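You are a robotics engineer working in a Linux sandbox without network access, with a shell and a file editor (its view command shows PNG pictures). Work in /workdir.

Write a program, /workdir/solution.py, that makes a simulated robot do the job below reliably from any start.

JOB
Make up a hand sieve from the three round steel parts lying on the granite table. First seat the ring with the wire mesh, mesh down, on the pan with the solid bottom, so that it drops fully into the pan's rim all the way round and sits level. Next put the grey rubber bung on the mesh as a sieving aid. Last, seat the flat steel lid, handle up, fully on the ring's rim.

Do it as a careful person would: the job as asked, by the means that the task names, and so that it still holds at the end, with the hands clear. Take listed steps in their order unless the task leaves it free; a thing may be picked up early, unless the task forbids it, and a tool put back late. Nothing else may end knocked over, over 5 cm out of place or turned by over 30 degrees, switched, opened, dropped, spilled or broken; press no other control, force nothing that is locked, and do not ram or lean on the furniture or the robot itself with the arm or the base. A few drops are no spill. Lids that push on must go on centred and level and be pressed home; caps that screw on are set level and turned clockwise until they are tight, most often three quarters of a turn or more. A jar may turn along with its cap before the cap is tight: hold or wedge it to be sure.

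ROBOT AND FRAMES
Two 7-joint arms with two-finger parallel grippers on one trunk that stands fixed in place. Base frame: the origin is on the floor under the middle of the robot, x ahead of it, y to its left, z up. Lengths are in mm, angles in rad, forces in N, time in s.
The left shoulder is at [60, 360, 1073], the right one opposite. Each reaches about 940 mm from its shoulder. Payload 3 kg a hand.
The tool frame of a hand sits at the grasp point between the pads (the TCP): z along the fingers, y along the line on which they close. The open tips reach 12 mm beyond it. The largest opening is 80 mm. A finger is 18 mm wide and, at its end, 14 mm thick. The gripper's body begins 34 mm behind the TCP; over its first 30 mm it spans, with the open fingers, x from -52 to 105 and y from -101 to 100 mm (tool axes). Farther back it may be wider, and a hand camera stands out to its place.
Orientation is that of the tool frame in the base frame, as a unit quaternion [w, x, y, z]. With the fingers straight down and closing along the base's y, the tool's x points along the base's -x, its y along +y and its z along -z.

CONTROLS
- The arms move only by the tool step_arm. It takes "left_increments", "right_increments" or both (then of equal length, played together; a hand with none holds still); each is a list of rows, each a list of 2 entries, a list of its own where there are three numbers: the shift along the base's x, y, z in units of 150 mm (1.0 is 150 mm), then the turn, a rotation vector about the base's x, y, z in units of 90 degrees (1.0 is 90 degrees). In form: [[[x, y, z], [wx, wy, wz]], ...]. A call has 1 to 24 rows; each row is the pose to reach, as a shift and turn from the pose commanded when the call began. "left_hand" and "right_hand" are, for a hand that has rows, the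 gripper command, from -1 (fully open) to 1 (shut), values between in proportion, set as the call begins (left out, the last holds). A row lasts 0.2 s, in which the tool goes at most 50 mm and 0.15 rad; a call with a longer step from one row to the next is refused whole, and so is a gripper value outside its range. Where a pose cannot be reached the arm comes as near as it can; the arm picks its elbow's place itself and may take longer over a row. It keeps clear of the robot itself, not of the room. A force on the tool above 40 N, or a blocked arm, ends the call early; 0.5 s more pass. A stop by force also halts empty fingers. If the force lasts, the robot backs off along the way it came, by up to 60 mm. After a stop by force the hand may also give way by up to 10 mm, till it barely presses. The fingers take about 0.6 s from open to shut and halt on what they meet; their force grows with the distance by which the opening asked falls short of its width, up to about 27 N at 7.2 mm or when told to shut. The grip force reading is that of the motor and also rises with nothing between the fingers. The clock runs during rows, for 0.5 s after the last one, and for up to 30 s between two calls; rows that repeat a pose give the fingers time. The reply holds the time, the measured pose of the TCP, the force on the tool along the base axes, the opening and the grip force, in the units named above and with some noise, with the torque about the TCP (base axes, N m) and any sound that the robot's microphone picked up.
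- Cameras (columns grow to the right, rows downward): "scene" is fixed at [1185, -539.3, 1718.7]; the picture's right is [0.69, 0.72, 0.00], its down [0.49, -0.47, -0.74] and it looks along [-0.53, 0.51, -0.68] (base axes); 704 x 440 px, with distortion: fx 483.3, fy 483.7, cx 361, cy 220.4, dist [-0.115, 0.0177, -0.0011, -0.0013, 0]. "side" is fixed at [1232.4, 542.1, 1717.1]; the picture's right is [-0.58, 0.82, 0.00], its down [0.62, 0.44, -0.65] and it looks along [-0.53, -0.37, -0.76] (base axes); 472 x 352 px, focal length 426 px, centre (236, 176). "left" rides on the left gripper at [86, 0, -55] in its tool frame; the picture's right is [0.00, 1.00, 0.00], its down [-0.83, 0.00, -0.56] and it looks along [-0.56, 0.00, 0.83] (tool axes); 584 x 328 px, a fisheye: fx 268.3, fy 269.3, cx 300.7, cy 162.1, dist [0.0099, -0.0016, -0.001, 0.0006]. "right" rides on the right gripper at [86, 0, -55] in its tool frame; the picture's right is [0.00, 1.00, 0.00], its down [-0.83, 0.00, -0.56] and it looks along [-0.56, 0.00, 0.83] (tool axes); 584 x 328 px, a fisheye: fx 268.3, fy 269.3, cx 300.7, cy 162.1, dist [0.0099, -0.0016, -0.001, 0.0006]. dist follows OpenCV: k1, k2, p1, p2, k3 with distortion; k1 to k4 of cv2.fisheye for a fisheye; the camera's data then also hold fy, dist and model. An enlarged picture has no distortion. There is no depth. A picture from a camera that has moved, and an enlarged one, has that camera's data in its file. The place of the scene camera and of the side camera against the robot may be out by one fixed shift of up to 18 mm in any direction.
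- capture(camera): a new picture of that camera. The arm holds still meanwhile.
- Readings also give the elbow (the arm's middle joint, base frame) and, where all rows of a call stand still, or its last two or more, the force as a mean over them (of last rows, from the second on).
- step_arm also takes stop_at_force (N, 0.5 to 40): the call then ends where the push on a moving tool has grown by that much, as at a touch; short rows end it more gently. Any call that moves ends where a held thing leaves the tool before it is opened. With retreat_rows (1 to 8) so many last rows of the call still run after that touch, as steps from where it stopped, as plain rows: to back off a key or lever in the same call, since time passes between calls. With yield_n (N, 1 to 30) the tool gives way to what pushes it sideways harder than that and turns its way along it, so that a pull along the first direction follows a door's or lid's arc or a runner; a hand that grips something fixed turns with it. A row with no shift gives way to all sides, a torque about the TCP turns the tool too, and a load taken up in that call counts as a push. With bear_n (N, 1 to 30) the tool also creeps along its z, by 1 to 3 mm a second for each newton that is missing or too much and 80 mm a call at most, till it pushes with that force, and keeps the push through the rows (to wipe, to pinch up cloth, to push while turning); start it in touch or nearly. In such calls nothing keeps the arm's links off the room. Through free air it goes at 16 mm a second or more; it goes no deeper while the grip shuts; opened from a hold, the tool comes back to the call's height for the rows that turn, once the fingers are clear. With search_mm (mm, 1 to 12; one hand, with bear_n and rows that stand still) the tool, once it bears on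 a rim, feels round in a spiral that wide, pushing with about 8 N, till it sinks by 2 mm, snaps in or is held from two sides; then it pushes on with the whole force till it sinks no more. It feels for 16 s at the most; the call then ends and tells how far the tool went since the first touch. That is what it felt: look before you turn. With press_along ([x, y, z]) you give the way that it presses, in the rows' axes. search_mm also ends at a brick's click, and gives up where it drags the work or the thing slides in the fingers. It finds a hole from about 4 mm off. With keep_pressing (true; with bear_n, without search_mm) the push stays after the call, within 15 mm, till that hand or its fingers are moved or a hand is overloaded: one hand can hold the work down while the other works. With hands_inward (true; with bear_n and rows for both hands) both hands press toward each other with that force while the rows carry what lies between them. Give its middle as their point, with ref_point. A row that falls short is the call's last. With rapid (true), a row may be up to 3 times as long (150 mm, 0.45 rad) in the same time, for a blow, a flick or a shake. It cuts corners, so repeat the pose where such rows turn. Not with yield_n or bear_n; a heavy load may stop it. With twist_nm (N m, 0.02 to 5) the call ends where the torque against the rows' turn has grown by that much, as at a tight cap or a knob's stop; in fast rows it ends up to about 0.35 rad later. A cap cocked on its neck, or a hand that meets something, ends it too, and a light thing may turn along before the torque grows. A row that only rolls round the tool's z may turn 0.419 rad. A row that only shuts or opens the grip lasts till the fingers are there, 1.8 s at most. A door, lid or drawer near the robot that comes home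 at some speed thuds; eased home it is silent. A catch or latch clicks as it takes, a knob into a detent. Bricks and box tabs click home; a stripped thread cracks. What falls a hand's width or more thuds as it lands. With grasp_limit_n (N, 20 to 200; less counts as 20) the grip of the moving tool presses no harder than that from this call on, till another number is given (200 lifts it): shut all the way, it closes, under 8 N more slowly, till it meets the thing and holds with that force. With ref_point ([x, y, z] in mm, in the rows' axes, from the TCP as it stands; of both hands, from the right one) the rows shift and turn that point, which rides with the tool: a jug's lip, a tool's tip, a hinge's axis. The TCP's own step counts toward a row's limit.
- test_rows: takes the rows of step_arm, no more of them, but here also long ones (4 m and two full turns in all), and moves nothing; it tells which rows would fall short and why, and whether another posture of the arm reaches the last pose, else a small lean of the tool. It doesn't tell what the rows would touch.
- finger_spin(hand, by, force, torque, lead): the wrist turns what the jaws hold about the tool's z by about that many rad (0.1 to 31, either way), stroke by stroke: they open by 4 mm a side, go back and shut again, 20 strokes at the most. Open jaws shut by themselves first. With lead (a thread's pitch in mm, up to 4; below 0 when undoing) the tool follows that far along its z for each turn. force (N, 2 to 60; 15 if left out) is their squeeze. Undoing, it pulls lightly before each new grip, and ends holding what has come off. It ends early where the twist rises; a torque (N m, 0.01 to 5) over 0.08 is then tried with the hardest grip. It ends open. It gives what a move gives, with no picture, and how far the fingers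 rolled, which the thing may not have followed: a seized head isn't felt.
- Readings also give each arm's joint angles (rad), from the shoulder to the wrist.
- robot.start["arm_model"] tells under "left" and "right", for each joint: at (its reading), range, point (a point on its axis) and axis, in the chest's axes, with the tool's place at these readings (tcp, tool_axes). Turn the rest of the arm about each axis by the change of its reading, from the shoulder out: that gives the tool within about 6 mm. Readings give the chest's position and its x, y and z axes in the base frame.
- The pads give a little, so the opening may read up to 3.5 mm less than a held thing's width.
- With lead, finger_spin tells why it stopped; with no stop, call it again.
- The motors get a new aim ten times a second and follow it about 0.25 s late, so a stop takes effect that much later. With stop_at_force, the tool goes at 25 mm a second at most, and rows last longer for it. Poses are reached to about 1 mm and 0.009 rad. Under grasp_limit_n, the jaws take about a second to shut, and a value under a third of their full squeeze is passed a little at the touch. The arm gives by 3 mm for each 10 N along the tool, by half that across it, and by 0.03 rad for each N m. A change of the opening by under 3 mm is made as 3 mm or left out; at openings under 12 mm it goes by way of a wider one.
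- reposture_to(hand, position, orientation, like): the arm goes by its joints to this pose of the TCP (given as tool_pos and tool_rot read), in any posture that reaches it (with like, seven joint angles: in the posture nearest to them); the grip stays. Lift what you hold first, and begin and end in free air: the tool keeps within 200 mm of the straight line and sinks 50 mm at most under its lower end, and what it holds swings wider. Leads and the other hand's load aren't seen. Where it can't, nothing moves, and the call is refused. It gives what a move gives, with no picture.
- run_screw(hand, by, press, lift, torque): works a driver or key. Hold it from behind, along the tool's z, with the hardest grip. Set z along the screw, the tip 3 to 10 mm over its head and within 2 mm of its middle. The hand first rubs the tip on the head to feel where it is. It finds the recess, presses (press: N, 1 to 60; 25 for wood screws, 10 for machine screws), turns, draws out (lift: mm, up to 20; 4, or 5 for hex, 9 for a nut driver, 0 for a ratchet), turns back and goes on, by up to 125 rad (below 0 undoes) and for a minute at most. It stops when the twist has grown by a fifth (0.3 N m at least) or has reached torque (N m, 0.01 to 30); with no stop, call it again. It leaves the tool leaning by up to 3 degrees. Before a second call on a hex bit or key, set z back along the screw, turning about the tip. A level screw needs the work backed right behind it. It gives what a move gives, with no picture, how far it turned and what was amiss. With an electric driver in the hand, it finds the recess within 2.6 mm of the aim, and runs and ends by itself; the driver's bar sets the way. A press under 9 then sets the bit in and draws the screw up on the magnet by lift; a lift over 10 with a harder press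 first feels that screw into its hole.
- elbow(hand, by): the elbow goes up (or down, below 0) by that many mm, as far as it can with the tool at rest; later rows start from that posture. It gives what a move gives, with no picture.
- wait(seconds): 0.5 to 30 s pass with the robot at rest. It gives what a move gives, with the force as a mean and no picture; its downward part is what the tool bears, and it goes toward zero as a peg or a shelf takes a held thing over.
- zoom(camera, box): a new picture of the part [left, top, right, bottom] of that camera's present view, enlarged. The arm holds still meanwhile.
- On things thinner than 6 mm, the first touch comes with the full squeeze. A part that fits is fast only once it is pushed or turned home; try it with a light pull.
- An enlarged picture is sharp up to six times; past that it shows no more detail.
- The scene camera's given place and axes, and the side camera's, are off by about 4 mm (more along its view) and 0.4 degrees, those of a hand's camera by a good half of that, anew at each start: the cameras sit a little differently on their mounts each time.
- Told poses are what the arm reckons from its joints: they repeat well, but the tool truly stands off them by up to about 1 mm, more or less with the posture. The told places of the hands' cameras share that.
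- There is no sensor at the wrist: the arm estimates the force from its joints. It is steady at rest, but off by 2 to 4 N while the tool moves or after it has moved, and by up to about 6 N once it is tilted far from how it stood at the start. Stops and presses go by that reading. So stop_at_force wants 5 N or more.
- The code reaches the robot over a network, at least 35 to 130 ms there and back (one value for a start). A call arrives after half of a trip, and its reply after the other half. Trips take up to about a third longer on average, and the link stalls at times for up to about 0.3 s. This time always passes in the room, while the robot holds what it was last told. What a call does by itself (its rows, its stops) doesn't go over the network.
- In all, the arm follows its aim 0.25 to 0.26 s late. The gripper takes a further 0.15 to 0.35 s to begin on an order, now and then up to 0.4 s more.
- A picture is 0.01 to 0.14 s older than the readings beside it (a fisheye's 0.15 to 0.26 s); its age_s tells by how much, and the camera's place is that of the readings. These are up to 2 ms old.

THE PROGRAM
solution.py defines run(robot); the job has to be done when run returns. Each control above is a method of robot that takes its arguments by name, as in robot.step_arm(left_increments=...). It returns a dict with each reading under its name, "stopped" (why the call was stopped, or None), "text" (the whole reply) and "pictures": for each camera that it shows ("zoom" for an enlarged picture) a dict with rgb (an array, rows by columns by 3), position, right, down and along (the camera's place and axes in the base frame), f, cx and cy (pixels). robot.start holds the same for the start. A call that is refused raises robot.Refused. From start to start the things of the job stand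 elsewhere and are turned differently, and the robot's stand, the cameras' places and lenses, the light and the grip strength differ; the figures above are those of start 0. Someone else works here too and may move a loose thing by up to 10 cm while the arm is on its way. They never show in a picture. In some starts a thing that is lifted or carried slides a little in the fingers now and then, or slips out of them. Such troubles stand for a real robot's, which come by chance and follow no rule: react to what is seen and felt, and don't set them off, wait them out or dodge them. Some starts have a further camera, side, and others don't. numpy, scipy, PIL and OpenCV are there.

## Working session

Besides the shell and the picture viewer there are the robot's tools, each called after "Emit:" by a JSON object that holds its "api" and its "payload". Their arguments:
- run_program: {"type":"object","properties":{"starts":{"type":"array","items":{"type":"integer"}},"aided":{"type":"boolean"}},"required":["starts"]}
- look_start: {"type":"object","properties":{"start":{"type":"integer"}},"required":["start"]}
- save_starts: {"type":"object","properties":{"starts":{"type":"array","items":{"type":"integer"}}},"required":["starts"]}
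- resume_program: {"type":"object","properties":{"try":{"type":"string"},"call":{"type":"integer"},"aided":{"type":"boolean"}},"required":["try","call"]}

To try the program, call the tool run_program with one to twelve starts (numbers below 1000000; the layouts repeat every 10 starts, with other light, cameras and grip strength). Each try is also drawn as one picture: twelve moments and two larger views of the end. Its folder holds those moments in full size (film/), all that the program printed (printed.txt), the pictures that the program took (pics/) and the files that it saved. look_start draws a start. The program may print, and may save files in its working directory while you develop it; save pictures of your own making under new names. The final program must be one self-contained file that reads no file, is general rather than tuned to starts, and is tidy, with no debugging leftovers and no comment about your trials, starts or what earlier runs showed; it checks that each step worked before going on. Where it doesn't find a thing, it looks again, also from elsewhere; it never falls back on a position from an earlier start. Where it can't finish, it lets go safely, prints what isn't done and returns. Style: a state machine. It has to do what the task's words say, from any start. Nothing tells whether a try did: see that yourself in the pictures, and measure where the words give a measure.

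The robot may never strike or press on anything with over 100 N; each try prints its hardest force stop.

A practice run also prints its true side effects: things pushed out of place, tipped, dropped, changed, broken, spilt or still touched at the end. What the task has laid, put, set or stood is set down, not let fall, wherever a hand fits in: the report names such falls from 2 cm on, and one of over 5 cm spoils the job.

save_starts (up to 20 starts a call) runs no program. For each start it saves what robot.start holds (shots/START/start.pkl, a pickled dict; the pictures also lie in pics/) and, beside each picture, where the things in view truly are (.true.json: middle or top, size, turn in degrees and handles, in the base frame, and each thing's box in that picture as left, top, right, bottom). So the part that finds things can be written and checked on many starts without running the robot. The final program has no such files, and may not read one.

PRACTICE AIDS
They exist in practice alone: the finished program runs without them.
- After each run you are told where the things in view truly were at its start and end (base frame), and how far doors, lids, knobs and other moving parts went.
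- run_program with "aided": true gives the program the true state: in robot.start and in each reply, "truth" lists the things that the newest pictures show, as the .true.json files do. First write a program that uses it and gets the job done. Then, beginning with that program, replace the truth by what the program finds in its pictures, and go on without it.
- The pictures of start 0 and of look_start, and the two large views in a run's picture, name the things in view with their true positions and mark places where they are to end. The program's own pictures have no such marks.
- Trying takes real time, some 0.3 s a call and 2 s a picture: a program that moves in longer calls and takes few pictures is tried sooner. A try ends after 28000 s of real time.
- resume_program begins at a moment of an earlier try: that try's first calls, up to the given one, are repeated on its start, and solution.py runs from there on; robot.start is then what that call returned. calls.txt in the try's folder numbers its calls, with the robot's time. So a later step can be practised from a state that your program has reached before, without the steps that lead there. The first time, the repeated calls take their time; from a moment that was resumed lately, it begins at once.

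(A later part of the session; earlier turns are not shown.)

```bash
cd /workdir && ls dev runs && wc -l dev/*.py && cat dev/head.py dev/vision.py
```

```text
dev:
aided.py
base.py
build.sh
cal.py
devtail.py
e1.py
e2.py
e3.py
e4.py
e5.py
final.py
geo.py
geo2.py
handpic.py
head.py
job.py
lg.sh
lib.py
load.py
mont.py
motion.py
pics.py
plan.py
scene.py
spy.py
t1.py
t2.py
t3.py
t4.py
t5.py
t6.py
t7.py
vision.py

runs:
002_start0
003_start1
004_start2
005_start2
006_start4
007_start4
008_start4
009_start4
010_start0
011_start0
011_start6
011_start7
   105 dev/aided.py
    66 dev/base.py
    30 dev/cal.py
    43 dev/devtail.py
    49 dev/e1.py
    21 dev/e2.py
    28 dev/e3.py
    29 dev/e4.py
    30 dev/e5.py
  1312 dev/final.py
    10 dev/geo.py
    27 dev/geo2.py
    12 dev/handpic.py
   165 dev/head.py
   365 dev/job.py
    24 dev/lib.py
    11 dev/load.py
    10 dev/mont.py
   158 dev/motion.py
    17 dev/pics.py
   166 dev/plan.py
   118 dev/scene.py
    32 dev/spy.py
    15 dev/t1.py
     8 dev/t2.py
    10 dev/t3.py
    16 dev/t4.py
    24 dev/t5.py
    18 dev/t6.py
     7 dev/t7.py
   337 dev/vision.py
  3263 total
"""Make up a hand sieve: mesh ring on the pan, rubber bung on the mesh, lid on the ring.

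One hand carries a part while the other hand's camera measures both that part and the rim it
has to enter, from one standpoint, so that the camera's own errors cancel. Every step is checked.
After a setback the table is surveyed again and the work goes on from what is found there.
Lengths are in mm, angles in rad, all in the robot's base frame unless said otherwise.
"""
import math
from dataclasses import dataclass
from enum import Enum
from itertools import product

import cv2
import numpy as np
from scipy.spatial.transform import Rotation

UP = np.array([0.0, 0.0, 1.0])

# The parts. A round part's origin is the middle of its top, the rim's crest or the lid's face;
# the lid's x axis points to its handle. The bung's origin is its middle.
NOMINAL_TABLE_Z = 870.0
WALL_RADIUS = 99.0
SKIRT_DEPTH = 8.0
RADIUS = {"pan": 102.0, "ring": 102.0, "lid": 106.0, "bung": 11.0}
HEIGHT = {"pan": 60.0, "ring": 60.0, "lid": 12.0, "bung": 26.0}
BASE = {"ring": "pan", "bung": "ring", "lid": "ring"}
MESH_DEPTH = 49.0
HANDLE_OFFSET, HANDLE_HALF_LENGTH, HANDLE_RISE, HANDLE_WIRE = 60.0, 38.5, 19.0, 1.9
BUNG_TOP_RADIUS = 9.0

# The robot.
HANDS = ("left", "right")
OTHER = {"left": "right", "right": "left"}
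SIDE = {"left": 1.0, "right": -1.0}
SHOULDER = {hand: np.array([60.0, 360.0 * SIDE[hand], 1073.0]) for hand in HANDS}
FINGERS_DOWN = np.diag([-1.0, 1.0, -1.0])
FINGERTIP = 12.0
CAMERA_IN_TOOL = np.array([86.0, 0.0, -55.0])
CAMERA_TILT = math.radians(34.0)


class Setback(Exception):
    """A step did not work as it should; the message says what was seen or felt."""


# ---------------------------------------------------------------------------------- geometry

def unit(v):
    return v / np.maximum(np.linalg.norm(v, axis=-1, keepdims=True), 1e-9)


def turn(rotation_vector):
    return cv2.Rodrigues(np.array(rotation_vector, float))[0]


def turn_vector(matrix):
    return Rotation.from_matrix(matrix).as_rotvec()


def tipping(axis):
    """The shortest turn that takes the vertical to this axis."""
    hinge = np.array([-axis[1], axis[0], 0.0])
    return turn(unit(hinge) * math.atan2(np.linalg.norm(hinge), axis[2]))


def heading(angle):
    return np.array([np.cos(angle), np.sin(angle), np.zeros_like(angle)]).T


def bearing(v):
    return math.atan2(v[1], v[0])


def wrap(angle):
    return (angle + math.pi) % math.tau - math.pi


def flat_distance(a, b):
    return math.hypot(a[0] - b[0], a[1] - b[1])


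def disc(middle, radius, spacing):
    """A grid of points on a level disc."""
    grid = np.mgrid[-radius:radius:spacing, -radius:radius:spacing, 0:1].reshape(3, -1).T
    return middle + grid[np.linalg.norm(grid, axis=1) < radius]


@dataclass(frozen=True)
class Pose:
    """A place and an orientation; the columns of rot are the axes."""
    pos: np.ndarray
    rot: np.ndarray

    def __matmul__(self, other):
        return Pose(self.to_base(other.pos), self.rot @ other.rot)

    def inverse(self):
        return Pose(-self.rot.T @ self.pos, self.rot.T)

    def to_base(self, points):
        return points @ self.rot.T + self.pos

    def to_local(self, points):
        return (points - self.pos) @ self.rot

    def shifted(self, shift):
        return Pose(self.pos + shift, self.rot)

    def at_height(self, z):
        return self.shifted(UP * (z - self.pos[2]))

    @property
    def axis(self):
        return self.rot[:, 2]

    @property
    def tilt(self):
        return math.acos(min(1.0, abs(self.rot[2, 2])))


def level(pos, angle=0.0):
    return Pose(np.array(pos, float), turn(UP * angle))


def angle_between(a, b):
    """The size of the turn from one pose to another."""
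    return math.acos(min(1.0, max(-1.0, ((a.rot * b.rot).sum() - 1.0) / 2)))


def hand_boxes(opening):
    """The hand as boxes in the tool frame: rows of (low corner, high corner)."""
    gap = opening / 2
    boxes = [((-22, -102, -112), (22, 102, -35)),
             ((-52, -18, -84), (-22, 18, -46)),
             ((22, -8, -100), (88, 8, -66)),
             ((-46, -46, -270), (46, 46, -105)),
             ((-25, -100, -155), (25, 100, -112)),
             ((-10, gap, -10), (10, gap + 14, FINGERTIP)),
             ((-10, -gap - 14, -10), (10, -gap, FINGERTIP)),
             ((-11, gap + 8, -35), (11, gap + 27, -10)),
             ((-11, -gap - 27, -35), (11, -gap - 8, -10)),
             ((78, -15, -84), (114, 15, -49))]
    return np.array(boxes, float)


def span(kind):
    """Where a part begins and ends along its axis."""
    return (-HEIGHT[kind] / 2, HEIGHT[kind] / 2) if kind == "bung" else (-HEIGHT[kind], 0.0)


def lowest(kind, pose):
    """The height of a part's lowest point."""
    return (pose.pos[2] + min(end * pose.axis[2] for end in span(kind))
            - RADIUS[kind] * math.sin(pose.tilt))


def body_distance(kind, pose, points, hollow=False):
    """How far points lie outside a part, taken as a solid cylinder or, if hollow, as a bowl."""
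    local, (low, high) = pose.to_local(points), span(kind)
    radius, z = np.hypot(local[..., 0], local[..., 1]), local[..., 2]
    out, over = radius - RADIUS[kind], np.maximum(z - high, low - z)
    if hollow and kind in ("pan", "ring"):
        out = np.maximum(out, np.minimum(WALL_RADIUS - 2.0 - radius, z + MESH_DEPTH))
    return np.hypot(np.maximum(out, 0), np.maximum(over, 0)) + np.minimum(np.maximum(out, over), 0)

# ------------------------------------------------------------------------------------ vision

# Rounded edges that show in a picture, as (radius, height over the origin, half thickness).
RIM_BEAD = (100.8, -1.8, 1.8)
FOOT_FLANGE = (100.6, -50.3, 1.7)
LID_EDGE = (104.4, -2.0, 2.0)
OUTLINE_ANGLES = np.linspace(0.0, math.tau, 144, endpoint=False)

# A finger's edges as its hand's camera sees them: from, to (tool frame, y from the pad's face),
# and whether the edge runs along the dark pad.
FINGER_EDGES = (((9.0, 9.6, 8.0), (9.0, 9.6, -5.0), True), ((8.0, 8.7, -6.5), (-7.0, 8.7, -6.5), True),
                ((9.0, 14.2, 8.0), (9.0, 14.2, -5.0), False), ((9.0, 3.0, 9.0), (9.0, 13.5, 9.0), False),
                ((9.0, 15.3, -8.0), (9.0, 25.5, -23.0), False), ((9.0, 9.6, -8.0), (9.0, 17.4, -22.0), False))


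class View:
    """A hand camera's picture, plain or enlarged, and where both hands stood for it."""

    def __init__(self, picture, hands):
        self.rgb = np.asarray(picture["rgb"], np.float32)
        self.camera = Pose(np.array(picture["position"], float),
                           np.column_stack([picture[key] for key in ("right", "down", "along")]))
        self.focal = np.array([picture["f"], picture.get("fy", picture["f"])])
        self.centre = np.array([picture["cx"], picture["cy"]]) - 0.5
        self.fisheye = picture["dist"] if picture.get("model") == "fisheye" else None
        self.size = np.array(self.rgb.shape[1::-1])
        self.hands = hands
        self.grey = cv2.GaussianBlur(self.rgb.mean(axis=2), (0, 0), 0.8)
        self.gradient = np.dstack([cv2.Sobel(self.grey, cv2.CV_32F, 1, 0, scale=0.125),
                                   cv2.Sobel(self.grey, cv2.CV_32F, 0, 1, scale=0.125)])
        self.grain = float(np.clip(np.percentile(np.linalg.norm(self.gradient, axis=2), 35), 0.5, 2.5))

    def _bend(self, angle):
        return 1.0 + sum(k * angle ** (2 * n + 2) for n, k in enumerate(self.fisheye))

    def project(self, points):
        local = self.camera.to_local(points)
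        if self.fisheye is None:
            scale = 1.0 / np.maximum(local[..., 2], 1.0)
        else:
            radius = np.maximum(np.hypot(local[..., 0], local[..., 1]), 1e-9)
            angle = np.arctan2(radius, local[..., 2])
            scale = angle * self._bend(angle) / radius
        return local[..., :2] * scale[..., None] * self.focal + self.centre

    def rays(self, pixels):
        flat = (pixels - self.centre) / self.focal
        if self.fisheye is not None:
            angle = bent = np.maximum(np.linalg.norm(flat, axis=-1), 1e-9)
            for _ in range(4):
                angle = bent / self._bend(angle)
            flat = flat * (np.tan(angle) / bent)[..., None]
        return unit(np.concatenate([flat, np.ones_like(flat[..., :1])], axis=-1) @ self.camera.rot.T)

    def sample(self, image, pixels):
        flat = pixels.reshape(-1, 2).astype(np.float32)
        grid = np.pad(flat, ((0, -len(flat) % 1024), (0, 0))).reshape(-1, 1024, 2)
        values = cv2.remap(image, grid, None, cv2.INTER_LINEAR, borderMode=cv2.BORDER_REPLICATE)
        return values.reshape(-1, *image.shape[2:])[:len(flat)].reshape(pixels.shape[:-1] + image.shape[2:])

    def sees(self, points, parts=(), margin=3.0):
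        """Which points lie in the picture, hidden neither by a hand nor by the (kind, pose) parts."""
        pixels = self.project(points)
        sight = points - self.camera.pos
        seen = np.all((pixels > 2) & (pixels < self.size - 3), axis=-1)
        seen &= unit(sight) @ self.camera.axis > math.cos(math.radians(62))
        for tool, opening in self.hands:
            eye, way = tool.to_local(self.camera.pos), sight @ tool.rot + 1e-9
            for low, high in hand_boxes(opening):
                low, high = low - margin - eye, high + margin - eye
                if np.linalg.norm(np.clip(0.0, low, high)) > 12.0:
                    near = np.minimum(low / way, high / way).max(axis=-1)
                    far = np.maximum(low / way, high / way).min(axis=-1)
                    seen &= ~((near < far) & (near > 0) & (near < 1))
        for kind, pose in parts:
            eye, way = pose.to_local(self.camera.pos), sight @ pose.rot + 1e-9
            ends = (np.array(span(kind)) + (-margin, margin) - eye[2]) / way[..., 2:]
            enter, leave = np.clip(ends.min(axis=-1), 0, 1), np.clip(ends.max(axis=-1), 0, 1)
            closest = np.clip(-(way[..., :2] @ eye[:2]) / (way[..., :2] ** 2).sum(axis=-1), enter, leave)
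            passing, entering, leaving = (np.linalg.norm(eye[:2] + share[..., None] * way[..., :2], axis=-1)
                                          for share in (closest, enter, leave))
            in_bowl = ((kind in ("pan", "ring")) & (np.maximum(entering, leaving) < WALL_RADIUS - margin)
                       & (eye[2] + way[..., 2] > -MESH_DEPTH))
            seen &= (enter == leave) | (passing > RADIUS[kind] + margin) | in_bowl
        return seen

    def edge_strength(self, pixels, across):
        """From -1 to 1: how clearly the picture grows brighter in the direction across."""
        gradient = self.sample(self.gradient, pixels)
        rise = (gradient * across).sum(axis=-1)
        size = np.linalg.norm(gradient, axis=-1) + 1e-6
        return rise * (rise / size) ** 2 / (size + 3.0 * self.grain)


@dataclass(frozen=True)
class Sighting:
    """A measured pose, and the share of the part's outline that bears it out."""
    pose: Pose
    support: float


def mount_error(view, tool, opening):
    """How far the camera truly sits from its given place, in its own axes, by its hand's fingers."""
    shares = np.linspace(0.0, 1.0, 8)[:, None]
    edges = np.array([(np.array(first) * (1 - shares) + np.array(last) * shares + (0.0, opening / 2, 0.0))
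                      * (1, side, 1) for first, last, _ in FINGER_EDGES for side in (-1, 1)])
    on_pad = np.repeat([pad for _, _, pad in FINGER_EDGES], 2)
    pixels = view.project(tool.to_base(edges))
    pads = view.project(tool.to_base(np.array([(9.0, side * opening / 2, 0.0) for side in (-1, 1)])))
    across = unit(pixels[:, -1:] - pixels[:, :1])[..., ::-1] * (1, -1)
    across *= np.sign(((pixels[:, :1] - np.tile(pads, (len(FINGER_EDGES), 1))[:, None]) * across).sum(
        axis=-1, keepdims=True))
    best = np.zeros(3)
    for step, count in (0.7, 14), (0.15, 5):
        trials = best + step * np.mgrid[-count:count + 1, -count:count + 1, -count:count + 1].reshape(3, -1).T * (1, 1, 2)
        points = tool.to_base(edges) - (trials @ view.camera.rot.T)[:, None, None]
        gradient = (view.sample(view.gradient, view.project(points)) * across).sum(axis=-1)
        rise = gradient / (np.abs(gradient) + 8.0 * view.grain)
        scores = np.where(on_pad, 2.0 * rise.mean(axis=2), np.abs(rise).mean(axis=2)).mean(axis=1)
        best = trials[np.argmax(scores)]
    return best, float(scores.max())


def circle_candidates(view, kind, planes, count):
    """The best places for a part's top edge on the given planes, each a Pose, by edge votes."""
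    radius, height, half = LID_EDGE if kind == "lid" else RIM_BEAD
    gx, gy = ((8 * view.gradient[..., n]).astype(np.int16) for n in (0, 1))
    rows, columns = np.nonzero(cv2.Canny(gx, gy, 16 * view.grain, 32 * view.grain, L2gradient=True))
    pixels = np.column_stack([columns, rows]).astype(float)
    across = unit(cv2.GaussianBlur(view.gradient, (0, 0), 1.0)[rows, columns])
    keep = view.sees(view.camera.pos + 200.0 * view.rays(pixels))
    pixels, across = pixels[keep], across[keep]
    rays = np.stack([view.rays(pixels), view.rays(pixels + 0.5 * across[:, ::-1] * (1, -1))])
    cell, cells, found = 3.0, 400, []
    for plane in planes:
        eye, local = plane.to_local(view.camera.pos) - UP * height, rays @ plane.rot
        local = local[:, local[0, :, 2] < -0.25]
        if eye[2] < 30.0:
            continue
        here, beside = eye[:2] - eye[2] * local[..., :2] / local[..., 2:]
        middles = here + (radius + half) * unit(beside - here)[:, ::-1] * (1, -1)
        index = np.round(middles / cell).astype(int) + cells // 2
        index = index[np.all((index >= 0) & (index < cells), axis=1)]
        votes = np.bincount(index[:, 0] * cells + index[:, 1], minlength=cells * cells)
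        votes = cv2.GaussianBlur(votes.reshape(cells, cells).astype(np.float32), (0, 0), 1.2)
        for _ in range(count):
            _, _, _, (column, row) = cv2.minMaxLoc(votes)
            middle = plane.to_base(cell * np.array([row - cells // 2, column - cells // 2, 0.0]))
            found.append((votes[row, column] * np.linalg.norm(middle - view.camera.pos),
                          Pose(middle, plane.rot)))
            cv2.circle(votes, (column, row), 5, 0.0, -1)
    return [pose for _, pose in sorted(found, key=lambda item: -item[0])]


def outline(view, kind, pose):
    """Points on a round part's visible edges: (points, tangents, outward, half thickness)."""
    radial = heading(OUTLINE_ANGLES) @ pose.rot.T
    edges = []
    for radius, height, half in [LID_EDGE] if kind == "lid" else [RIM_BEAD, FOOT_FLANGE]:
        points = pose.pos + radius * radial + height * pose.axis
        sight = unit(points - view.camera.pos)
        tangents = np.cross(pose.axis, radial)
        outward = unit(np.cross(sight, tangents))
        facing = (sight * radial).sum(axis=1) < -0.2 if height == FOOT_FLANGE[1] else slice(None)
        edges.append([a[facing] for a in (points, tangents, outward, np.full(len(points), half))])
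    return [np.concatenate(parts) for parts in zip(*edges)]


def fit_round(view, kind, pose, freedoms=5, hidden_by=(), windows=(7.0, 4.0, 2.0, 1.2)):
    """Fit a round part's outline. Its freedoms, in order: x, y, z and the two tilts."""
    support = 0.0
    for window in windows:
        points, tangents, outward, half = outline(view, kind, pose)
        seen = view.sees(points, hidden_by, margin=2.0)
        if seen.sum() < 40:
            return Sighting(pose, 0.0)
        points, tangents, outward, half = points[seen], tangents[seen], outward[seen], half[seen, None]
        pixels = view.project(points)
        across = unit(view.project(points + tangents) - pixels)[:, ::-1] * (1, -1)
        scale = ((view.project(points + outward) - pixels) * across).sum(axis=1, keepdims=True)
        across, scale = across * np.sign(scale), np.abs(scale)
        slack = max(window, 1.2 / float(np.median(scale)))
        offsets = np.linspace(-slack, slack, 41)

        def response(shift):
            places = pixels[:, None] + ((offsets + shift) * scale)[..., None] * across[:, None]
            return view.edge_strength(places, across[:, None])

        match = np.maximum(-response(half), 0.0)
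        if kind != "lid":
            match = match + 0.7 * np.maximum(response(-half), 0.0)
        best = np.argmax(match * (1.0 - 0.25 * (offsets / slack) ** 2), axis=1)
        strength = match[np.arange(len(best)), best]
        peak = np.maximum(match - 0.8 * strength[:, None], 0.0)
        peak *= np.abs(offsets - offsets[best, None]) <= np.maximum(0.8, 1.2 / scale)
        misses = (peak @ offsets) / np.maximum(peak.sum(axis=1), 1e-6)
        found = (strength > 0.3) & (best > 0) & (best < len(offsets) - 1)

        lever = np.cross(points - pose.pos, outward) @ pose.rot[:, :2] / 100.0
        slopes = np.column_stack([outward, lever])[:, :freedoms]
        change, left = np.zeros(freedoms), misses
        for spread in slack * np.array([1.0, 0.6, 0.4, 0.3, 0.3]):
            weighted = slopes.T * (found * strength / (1.0 + (left / spread) ** 2) ** 2)
            change = np.linalg.solve(weighted @ slopes + 0.02 * np.eye(freedoms), weighted @ misses)
            left = misses - slopes @ change
        change = np.pad(change, (0, 5 - freedoms))
        pose = Pose(pose.pos + change[:3], turn(pose.rot[:, :2] @ change[3:] / 100.0) @ pose.rot)
        support = float(np.mean(found & (np.abs(left) < np.maximum(0.8, 0.6 / scale[:, 0]))))
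    return Sighting(pose, support)


def floor_texture(view, pose, hidden_by=()):
    """The contrast of fine detail on the floor inside a rim; None if too little of it shows."""
    grid, eye = disc(-UP * MESH_DEPTH, 86.0, 3.0), pose.to_local(view.camera.pos)
    at_rim = grid + (eye - grid) * MESH_DEPTH / (eye[2] + MESH_DEPTH)
    points = pose.to_base(grid[np.hypot(*at_rim[:, :2].T) < 88.0])
    points = points[view.sees(points, hidden_by)]
    if len(points) < 300:
        return None
    blur = 4.0 * view.focal[0] / np.linalg.norm(pose.pos - view.camera.pos)
    smooth = cv2.GaussianBlur(view.grey, (0, 0), blur)
    detail = np.abs(view.grey - smooth) / (smooth + 10.0)
    return float(np.median(view.sample(detail, view.project(points))))


def find_handle(view, lid):
    """The lid's pose with its x axis turned to the handle, and how clearly that shows."""
    angles, radii = np.radians(np.arange(0.0, 360.0, 1.0)), HANDLE_OFFSET + np.arange(-12.0, 12.1, 1.0)
    along = np.linspace(-0.85, 0.85, 21) * HANDLE_HALF_LENGTH
    radial, tangent = heading(angles)[:, None, None], heading(angles + math.pi / 2)[:, None, None]
    points = lid.to_base(radial * radii[:, None, None] + tangent * along[:, None] + UP * HANDLE_RISE)
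    pixels = view.project(points)
    across = unit(np.gradient(pixels, axis=2))[..., ::-1] * (1, -1)
    seen = view.sees(points[:, len(radii) // 2])[:, None]
    strength = (view.edge_strength(pixels, across) * seen).sum(axis=2) / np.maximum(seen.sum(axis=2), 14)
    middle = np.abs(radii - HANDLE_OFFSET) <= 5.0
    score = np.ptp(strength[:, middle], axis=1) / 2 - np.abs(strength[:, [0, -1]]).min(axis=1)
    score = np.convolve(np.concatenate([score[-2:], score, score[:2]]), [1, 2, 3, 2, 1], "valid") / 9
    best = int(np.argmax(score))
    return Sighting(Pose(lid.pos, lid.rot @ turn(UP * angles[best])), float(score[best]))


def bung_scores(view, middles, axis):
    """How well the bung's outline, with a plain grey inside, fits at each of these places."""
    side = unit(np.cross(axis, middles - view.camera.pos))[:, None]
    away = np.cross(side, axis) * -np.sign((middles - view.camera.pos) @ axis)[:, None, None]
    arc, rise = np.linspace(0.0, math.pi, 9)[:, None], np.linspace(1.0, -1.0, 7)[1:-1, None]
    flank = side * (RADIUS["bung"] + (BUNG_TOP_RADIUS - RADIUS["bung"]) * (rise + 1) / 2)
    end, rim = axis * HEIGHT["bung"] / 2, np.cos(arc) * side + np.sin(arc) * away
    shape = np.concatenate([end + BUNG_TOP_RADIUS * rim, end * rise - flank,
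                            -end - RADIUS["bung"] * rim, end * rise[::-1] + flank[:, ::-1]], axis=1)
    pixels = view.project(middles[:, None] + shape)
    middle = pixels.mean(axis=1, keepdims=True)
    inward = unit(np.roll(pixels, -1, axis=1) - np.roll(pixels, 1, axis=1))[..., ::-1] * (1, -1)
    inward *= np.sign(((middle - pixels) * inward).sum(axis=2, keepdims=True))
    strength = view.edge_strength(pixels, inward)
    inside = view.sample(view.rgb, middle + 0.6 * (pixels - middle))
    brightness = inside.mean(axis=(1, 2)) + 10.0
    unevenness = inside.mean(axis=2).std(axis=1) / brightness
    colour = np.ptp(inside.mean(axis=1), axis=1) / brightness
    return (np.maximum(strength, -0.6 * strength).mean(axis=1) - np.maximum(unevenness - 0.12, 0.0)
            - 2.0 * np.maximum(colour - 0.2, 0.0) - np.maximum(brightness - 225.0, 0.0) / 100.0)


def bung_candidates(view, places, lying=False, hidden_by=(), count=4):
    """The best sightings of the bung resting on these points of a level surface."""
    axes = heading(np.radians(np.arange(0.0, 360.0, 20.0))) if lying else [UP]
    middles = places + UP * (RADIUS["bung"] - 1.0 if lying else HEIGHT["bung"] / 2)
    central = unit(middles - view.camera.pos) @ view.camera.axis > math.cos(math.radians(52.0))
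    middles = middles[central & view.sees(middles, hidden_by, margin=6.0)]
    found = []
    if len(middles) == 0:
        return found
    scores = np.array([np.concatenate([bung_scores(view, part, axis) for part in
                                       np.array_split(middles, 1 + len(middles) // 5000)]) for axis in axes])
    nearby = np.mgrid[-3:3.1:0.75, -3:3.1:0.75, 0:1].reshape(3, -1).T
    for _ in range(count):
        which, index = np.unravel_index(np.argmax(scores), scores.shape)
        fine = bung_scores(view, middles[index] + nearby, axes[which])
        pose = Pose(middles[index] + nearby[np.argmax(fine)], tipping(axes[which]))
        found.append(Sighting(pose, float(fine.max())))
        scores[:, np.linalg.norm(middles - pose.pos, axis=1) < 15.0] = -1.0
    return sorted(found, key=lambda sighting: -sighting.support)


def patch_on_mesh(view, ring):
    """The smoothest bung-sized patch on the ring's mesh, and how much smoother than the weave it is."""
    middles = ring.to_base(disc(UP * (HEIGHT["bung"] / 2 - MESH_DEPTH), WALL_RADIUS - 12.0, 3.0))
    middles = middles[view.sees(middles, [("ring", ring)], margin=8.0)]
    behind = view.camera.pos + (middles - view.camera.pos) * (
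        (ring.pos[2] - MESH_DEPTH - view.camera.pos[2]) / (middles[:, 2:] - view.camera.pos[2]))
    middles = middles[np.linalg.norm((behind - ring.pos)[:, :2], axis=1) < WALL_RADIUS - 12.0]
    if len(middles) < 200:
        return Sighting(ring, 0.0)
    pixels_per_mm = np.linalg.norm(np.diff(view.project(ring.pos + np.outer((0, 1), view.camera.rot[:, 0])), axis=0))
    smooth = cv2.GaussianBlur(view.grey, (0, 0), 0.7 * pixels_per_mm)
    detail = np.hypot(*np.gradient(smooth)) / (smooth + 10.0)
    patch = disc(np.zeros(3), 8.0, 1.0)[:, :2] * pixels_per_mm
    roughness = np.median(view.sample(detail, view.project(middles)[:, None] + patch), axis=1)
    return Sighting(level(middles[np.argmin(roughness)]), 1.0 - roughness.min() / np.median(roughness))


class Clutter:
    """A map of the other things on the table: where the views don't show the bare, dark granite."""

    CELL, TALL = 4.0, 210.0
    CORNER, SHAPE = np.array([400.0, -800.0, 0.0]), (200, 400)

    def __init__(self):
        self.covered, self.bare = np.zeros(self.SHAPE), np.zeros(self.SHAPE)
        self.room = np.full(self.SHAPE, 1000.0)
        self.top = 0.0

    def add(self, view, parts, table_z):
        cells = self.CELL * np.mgrid[:self.SHAPE[0], :self.SHAPE[1], :1][..., 0].transpose(1, 2, 0)
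        cells += self.CORNER + UP * table_z
        seen = view.sees(cells, parts, margin=6.0)
        beside = np.min([np.linalg.norm((cells - pose.pos)[..., :2], axis=-1) - RADIUS[kind]
                         for kind, pose in parts], axis=0) < 60.0
        if np.count_nonzero(seen & beside) < 300:
            return
        value = view.sample(cv2.blur(view.rgb.max(axis=2), (3, 3)), view.project(cells))
        dark = value < 1.6 * np.median(value[seen & beside]) + 12.0
        # The parts stand in the front row: nearer than they are, the views show only the floor.
        self.covered += seen & ~dark & (cells[..., 0] > min(pose.pos[0] for _, pose in parts))
        self.bare += seen & dark
        taken = (self.covered > 2 * self.bare).astype(np.uint8)
        taken = cv2.morphologyEx(taken, cv2.MORPH_OPEN, np.ones((5, 5)))
        self.room = self.CELL * (cv2.distanceTransform(1 - taken, cv2.DIST_L2, 5)
                                 - cv2.distanceTransform(taken, cv2.DIST_L2, 5))
        self.top = table_z + self.TALL

    def distance(self, points):
        index = np.round((points - self.CORNER)[..., :2] / self.CELL).astype(int)
        index = np.clip(index, 0, np.array(self.SHAPE) - 1)
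        return np.maximum(self.room[index[..., 0], index[..., 1]], points[..., 2] - self.top)
```

```bash
cd /workdir && cat dev/job.py
```

```text
# ----------------------------------------------------------------------------------- the job

STEPS = {"ring": "seat the mesh ring on the pan", "bung": "put the bung on the mesh",
         "lid": "seat the lid on the ring"}
HELD_WIDTH = {"ring": (2.0, 8.0), "bung": (12.0, 28.0), "lid": (1.5, 7.0)}
TRAVEL_HEIGHT = 250.0
MAX_SETBACKS = 3
MAX_VISITS = 10

# Where the left camera looks over the table from: x, y, yaw and pitch. The right one mirrors it.
SURVEY_POSTS = ((520.0, 230.0, 0.0, 0.49), (600.0, 420.0, -0.4, 0.35),
                (680.0, 190.0, 0.0, 0.15), (450.0, 330.0, 0.2, 0.5))


class State(Enum):
    """The states of the job, each named after the method of Job that carries it out."""
    SURVEY = "survey"
    APPROACH = "approach"
    GRASP = "grasp"
    SIGHT = "sight"
    ALIGN = "align"
    SEAT = "seat"
    PLACE = "place"
    RELEASE = "release"
    VERIFY = "verify"
    RECOVER = "recover"
    END = "end"


def survey_post(hand, x, y, yaw, pitch):
    return camera_post(np.array([x, SIDE[hand] * y, 1250.0]), SIDE[hand] * yaw, pitch)


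class Job:
    """The state machine. Each state's method does its work and returns the next state."""

    def __init__(self, robot):
        self.arms, self.scene = Arms(robot), Scene()
        self.todo = list(STEPS)
        self.setbacks, self.visits, self.failed = 0, [], []
        self.plan = None
        self.load = None         # the held part's pose in the tool frame
        self.watch_view = None   # the other hand's plain view from its watch post
        self.base_seen = None    # the base's pose as measured from there

    @property
    def kind(self):
        return self.todo[0]

    @property
    def base(self):
        return self.scene.parts[BASE[self.kind]]

    def run(self):
        state = State.SURVEY
        while state is not State.END:
            self.visits.append(state)
            try:
                if self.visits.count(state) > MAX_VISITS:
                    raise Setback("repeated corrections did not settle it")
                state = getattr(self, state.value)()
            except Setback as setback:
                print(f"Setback with the {self.kind} ({state.value}): {setback}")
                state = State.RECOVER
        print("Not done: " + "; ".join(STEPS[kind] for kind in self.todo) if self.todo
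              else "The hand sieve is made up.")

    # ---- states

    def survey(self):
        """Look over the table, from further posts if need be, for the part at hand and its base."""
        scene = self.scene
        for index in range(len(SURVEY_POSTS)):
            post = SURVEY_POSTS[(index + self.setbacks // 2) % len(SURVEY_POSTS)]
            self.travel({hand: survey_post(hand, *post) for hand in HANDS}, 80.0)
            views = {hand: self.arms.look(hand) for hand in HANDS}
            for kind in sorted(("ring", "pan", "lid"), key=lambda kind: kind != self.kind):
                scene.find_round(kind, views.values())
            if "pan" not in scene.parts or "ring" not in scene.parts:
                continue
            if "ring" not in self.todo and not scene.is_seated("ring"):
                self.todo.insert(0, "ring")
            if self.kind == "bung" and self.bung_on_mesh(views):
                self.todo.remove("bung")
            if "bung" in self.todo:
                self.find_bung(views, scene.parts["pan"].pos, 600.0)
            for view in views.values():
                scene.map_clutter(view)
            if self.kind in scene.parts:
                return State.APPROACH
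        raise Setback("it is nowhere to be seen, or its base isn't")

    def approach(self):
        """Hover over the part and look at it closely. If that changes the plan, hover anew."""
        if self.kind not in self.scene.parts:
            return State.SURVEY
        planner = Planner(self.scene, self.kind, self.failed)
        rough = planner.best_plan(self.arms.aim)
        hand, watcher = rough.hand, OTHER[rough.hand]
        post = (watch_post(watcher, self.base) if crowding(hand, rough.pick, self.base) < 40.0
                else survey_post(watcher, *SURVEY_POSTS[-1]).shifted((-50.0, SIDE[watcher] * 120.0, 0.0)))
        hover = rough.pick.shifted(UP * LOOK_RISE[self.kind])
        self.travel({hand: hover, watcher: post}, OPENING[self.kind])
        view = self.arms.look(hand)
        if not (self.find_bung({hand: view}, self.scene.parts["bung"].pos, 130.0) if self.kind == "bung"
                else self.scene.find_round(self.kind, [view])):
            raise Setback("it is no longer where it was seen")
        self.scene.map_clutter(view)
        self.plan = planner.best_plan(self.arms.aim)
        settled = (self.plan.hand == hand and flat_distance(self.plan.pick.pos, hover.pos) < 45.0
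                   and angle_between(self.plan.pick, hover) < 0.45)
        return State.GRASP if settled else State.APPROACH

    def grasp(self):
        """Feel down to the part, shut the fingers on it, and lift it to carrying height."""
        arms, kind, hand, pick = self.arms, self.kind, self.plan.hand, self.plan.pick
        arms.move(hand, pick.at_height(arms.aim[hand].pos[2] - 20.0), pick.shifted(UP * 45.0), step=25.0)
        if arms.feel(hand, pick.shifted(UP * 6.0), 5.0, 10.0):
            raise Setback("the hand met something on its way down")
        # The fingertips rest on the lid, so that the pads take the handle as deep as they can.
        arms.feel(hand, pick.shifted(-UP * (7.0 if kind == "lid" else 0.0)), 1.2, 6.0)
        arms.set_fingers(hand, 0.0)
        self.load = self.plan.grip.inverse()
        self.check_hold()
        slope = 0.0 if kind == "bung" else RADIUS[kind] * math.sin(self.scene.parts[kind].tilt)
        rise = self.plan.drop.to_base(self.load.pos)[2] + CARRY_RISE[kind] - self.held().pos[2]
        arms.move(hand, arms.aim[hand].shifted(UP * max(rise + slope, 20.0)), step=15.0)
        self.check_hold()
        return State.SIGHT

    def sight(self):
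        """Hold the part beside its base while the other hand measures the base, then bring it over."""
        arms, scene, kind, hand = self.arms, self.scene, self.kind, self.plan.hand
        planner, watcher, expected = Planner(scene, kind, self.failed), OTHER[hand], self.base
        beside = (RADIUS["pan"] + RADIUS[kind] + 20.0) * heading(SIDE[hand] * math.radians(97.0))
        over = self.plan.drop.shifted(UP * CARRY_RISE[kind])
        middle = expected.pos + beside - over.to_base(self.load.pos)
        arms.follow({hand: planner.carrying_route(arms, self.plan, over.shifted(middle * (1, 1, 0)))})
        self.check_hold()
        self.travel({watcher: watch_post(watcher, expected)})
        scene.parts[kind] = self.held()
        self.watch_view = arms.look(watcher)
        if not scene.find_round(BASE[kind], [self.watch_view]):
            raise Setback(f"the {BASE[kind]} is no longer where it was seen")
        drop = planner.best_drop(hand, self.plan.grip, arms.aim[hand])
        if drop is None:
            raise Setback(f"the {BASE[kind]} is out of reach with this grip")
        self.plan = Plan(hand, self.plan.grip, self.plan.pick, drop[1])
        if flat_distance(self.base.pos, expected.pos) > 25.0:
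            return State.SIGHT
        if kind != "bung":
            fit = fit_round(self.watch(), BASE[kind], self.base, 5, [(kind, self.held())])
            if fit.support < MIN_SUPPORT or fit.pose.tilt > 0.03:
                raise Setback(f"the {BASE[kind]}'s rim does not show whole and level")
            self.base_seen = fit.pose
        arms.follow({hand: planner.carrying_route(arms, self.plan, drop[1].shifted(UP * CARRY_RISE[kind]))})
        self.check_hold()
        return State.PLACE if kind == "bung" else State.ALIGN

    def align(self):
        """Measure the held part against the rim below, and correct the hand's pose for it."""
        arms, kind, hand = self.arms, self.kind, self.plan.hand
        part = self.measure(self.held())
        self.load = arms.aim[hand].inverse() @ part
        if self.base_seen is None:
            arms.move(hand, arms.aim[hand].at_height(self.plan.drop.pos[2] + CARRY_RISE[kind]))
            return State.SIGHT
        if angle_between(self.seat_pose(0.0), self.plan.drop) > 0.4:
            raise Setback("it hangs askew in the fingers")
        offset, gap = seat_error(kind, part, self.base_seen)
        tilt = (self.base_seen.inverse() @ part).tilt
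        if offset < 1.5 and tilt < 0.015 and gap < SKIRT_DEPTH + 10.0:
            return State.SEAT
        rise = SKIRT_DEPTH + 5.0 if offset < 10.0 and tilt < 0.04 else CARRY_RISE[kind]
        arms.move(hand, self.seat_pose(rise), step=12.0, pivot=self.load.pos)
        self.check_hold()
        return State.ALIGN

    def seat(self):
        """Lower the part until it bears. If it then rides on the rim, lift it off for another go."""
        arms, hand = self.arms, self.plan.hand
        arms.move(hand, self.seat_pose(SKIRT_DEPTH + 3.0))
        arms.feel(hand, self.seat_pose(-5.0), 1.5, 7.0)
        part = self.measure(self.held())
        self.load = arms.aim[hand].inverse() @ part
        if self.base_seen is not None and self.sits(part, 5.0):
            return State.RELEASE
        self.check_hold()
        arms.move(hand, arms.aim[hand].shifted(UP * (SKIRT_DEPTH + 10.0)), step=10.0)
        return State.ALIGN

    def place(self):
        """Lower the bung until it stands on the mesh."""
        arms, hand, drop = self.arms, self.plan.hand, self.plan.drop
        arms.move(hand, drop.shifted(UP * 30.0), step=15.0)
        arms.feel(hand, drop.shifted(UP * 6.0), 4.0, 8.0) or arms.feel(hand, drop.shifted(-UP * 8.0), 1.5, 6.0)
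        if arms.aim[hand].pos[2] > drop.pos[2] + 15.0:
            raise Setback("the hand met something on its way down")
        return State.RELEASE

    def release(self):
        hand = self.plan.hand
        self.scene.parts[self.kind] = self.held()
        self.let_go()
        self.travel({hand: watch_post(hand, self.base)})
        return State.VERIFY

    def verify(self):
        """With the hands clear, see that the part lies as it should."""
        scene, kind = self.scene, self.kind
        if kind == "bung":
            if not self.bung_on_mesh({hand: self.arms.look(hand) for hand in HANDS}):
                raise Setback("it does not show on the mesh")
        else:
            part = self.measure(scene.parts[kind])
            if self.base_seen is None or not self.sits(part, 3.5):
                raise Setback("it does not sit fully in the rim")
            scene.record(kind, part)
        self.todo.pop(0)
        self.visits, self.failed, self.plan = [], [], None
        return State.APPROACH if self.todo else State.END

    def recover(self):
        """Set down what is still held, get the hands clear, and start over unless it is hopeless."""
        self.setbacks += 1
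        self.visits = []
        if self.plan:
            self.failed.append(self.arms.aim[self.plan.hand])
        for action in self.carry_back, self.set_down, self.let_go:
            try:
                if self.load is not None:
                    action()
            except Setback as setback:
                print(f"While letting go of the {self.kind}: {setback}")
        self.scene.parts.pop(self.kind, None)
        self.plan = self.load = None
        if self.setbacks < MAX_SETBACKS:
            return State.SURVEY
        for hand in HANDS:
            self.arms.play({hand: self.way_to(hand, survey_post(hand, *SURVEY_POSTS[0]))})
        return State.END

    # ---- helpers

    def way_to(self, hand, goal):
        """An empty hand's route: up, across above everything on the table, and down."""
        start, height = self.arms.aim[hand], self.scene.table_z + TRAVEL_HEIGHT
        goals = [pose.at_height(height) for pose in (start, goal) if pose.pos[2] < height]
        return self.arms.route(hand, goals + [goal])

    def travel(self, goals, opening=None):
        goals = {hand: goal for hand, goal in goals.items()
                 if opening or np.linalg.norm(goal.pos - self.arms.aim[hand].pos) > 20.0}
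        if goals:
            self.arms.follow({hand: self.way_to(hand, goal) for hand, goal in goals.items()},
                             opening and dict.fromkeys(goals, opening))

    def find_bung(self, views, middle, radius):
        """Search the views for the bung: where it was last, then standing, then lying anywhere."""
        scene = self.scene
        if "bung" in scene.parts and any(self.confirm_bung(hand, view, scene.parts["bung"].pos)
                                         for hand, view in views.items()):
            return True
        places = scene.bung_places(middle, radius)
        for lying in False, True:
            found = [(sighting, hand) for hand, view in views.items()
                     for sighting in bung_candidates(view, places, lying, scene.without("bung"))]
            for sighting, hand in sorted(found, key=lambda item: -item[0].support)[:3]:
                if self.confirm_bung(hand, views[hand], sighting.pose.pos):
                    return True
        return False

    def confirm_bung(self, hand, view, place):
        """Whether an enlarged view shows the bung near this place."""
        scene = self.scene
        if not view.sees(place[None], scene.without("bung"))[0]:
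            return False
        close, nearby = self.arms.enlarge(hand, view, place, 50.0, 20.0), scene.bung_places(place, 20.0)
        fits = [fit for lying in (False, True)
                for fit in bung_candidates(close, nearby, lying, scene.without("bung"), count=1)]
        best = max(fits, key=lambda fit: fit.support, default=None)
        if best is None or best.support < MIN_BUNG_SUPPORT:
            return False
        scene.parts["bung"] = best.pose
        return True

    def bung_on_mesh(self, views):
        ring = self.scene.parts["ring"]
        for hand, view in views.items():
            patch = patch_on_mesh(self.arms.enlarge(hand, view, ring.pos - UP * 25.0, RADIUS["ring"], 25.0), ring)
            if patch.support >= MIN_PATCH_SUPPORT:
                self.scene.parts["bung"] = patch.pose
                return True
        return False

    def held(self):
        return self.arms.aim[self.plan.hand] @ self.load

    def holds(self):
        narrowest, widest = HELD_WIDTH[self.kind]
        return narrowest <= self.arms.opening(self.plan.hand) <= widest

    def check_hold(self):
        if not self.holds():
            raise Setback(f"the fingers stand {self.arms.opening(self.plan.hand):.1f} mm apart, not on it")

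    def watch(self):
        """The other hand's enlarged view of the base and the space above it."""
        middle = self.base.pos + UP * (HEIGHT[self.kind] - 25.0) / 2
        return self.arms.enlarge(OTHER[self.plan.hand], self.watch_view, middle, 120.0,
                                 (HEIGHT[self.kind] + 105.0) / 2)

    def measure(self, expected):
        """The part's pose as seen from the watch post. Also keeps track of the base, or loses it."""
        view, kind, pivot = self.watch(), self.kind, self.plan.grip.pos
        best = fit_round(view, kind, expected)
        if best.support < 0.9:
            for tilt, angle in product((0.06, 0.14, 0.24), TURNS[::2]):
                rot = turn(tilt * heading(angle))
                fit = fit_round(view, kind, expected @ Pose(pivot - rot @ pivot, rot))
                best = max(best, fit, key=lambda sighting: sighting.support)
        if best.support < MIN_SUPPORT:
            raise Setback("it does not show where it should be")
        if self.base_seen is not None:
            base = fit_round(view, BASE[kind], self.base_seen, 2, [(kind, best.pose)])
            if base.support < 0.7:
                self.base_seen = None
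            elif flat_distance(base.pose.pos, self.base_seen.pos) > 1.0:
                self.base_seen = base.pose
        return best.pose

    def sits(self, part, allowed_gap):
        offset, gap = seat_error(self.kind, part, self.base_seen)
        return offset < 5.0 and gap < allowed_gap

    def seat_pose(self, rise):
        """The tool's pose that holds the part level and centred, this far above its seat."""
        part, base = self.held(), self.base_seen
        rot = tipping(base.axis) @ tipping(part.axis).T @ part.rot
        return Pose(base.to_base(UP * (seat_rise(self.kind) + rise)), rot) @ self.load.inverse()

    def carry_back(self):
        """Bring a part that is still held back over the place that it was taken from."""
        arms, hand, pick = self.arms, self.plan.hand, self.plan.pick
        if self.holds() and arms.aim[hand].pos[2] > pick.pos[2] + 5.0:
            height = max(self.plan.drop.pos[2], pick.pos[2]) + CARRY_RISE[self.kind]
            arms.move(hand, arms.aim[hand].at_height(height), step=15.0)
            planner = Planner(self.scene, self.kind, [])
            arms.follow({hand: planner.carrying_route(arms, self.plan, pick.at_height(height))})

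    def set_down(self):
        hand = self.plan.hand
        if self.holds():
            self.arms.feel(hand, self.arms.aim[hand].at_height(self.plan.pick.pos[2] - 5.0), 4.0, 7.0)

    def let_go(self):
        hand = self.plan.hand
        self.arms.set_fingers(hand, OPENING[self.kind])
        self.load = None
        self.arms.move(hand, self.arms.aim[hand].shifted(UP * 60.0), step=15.0)


def run(robot):
    Job(robot).run()
```

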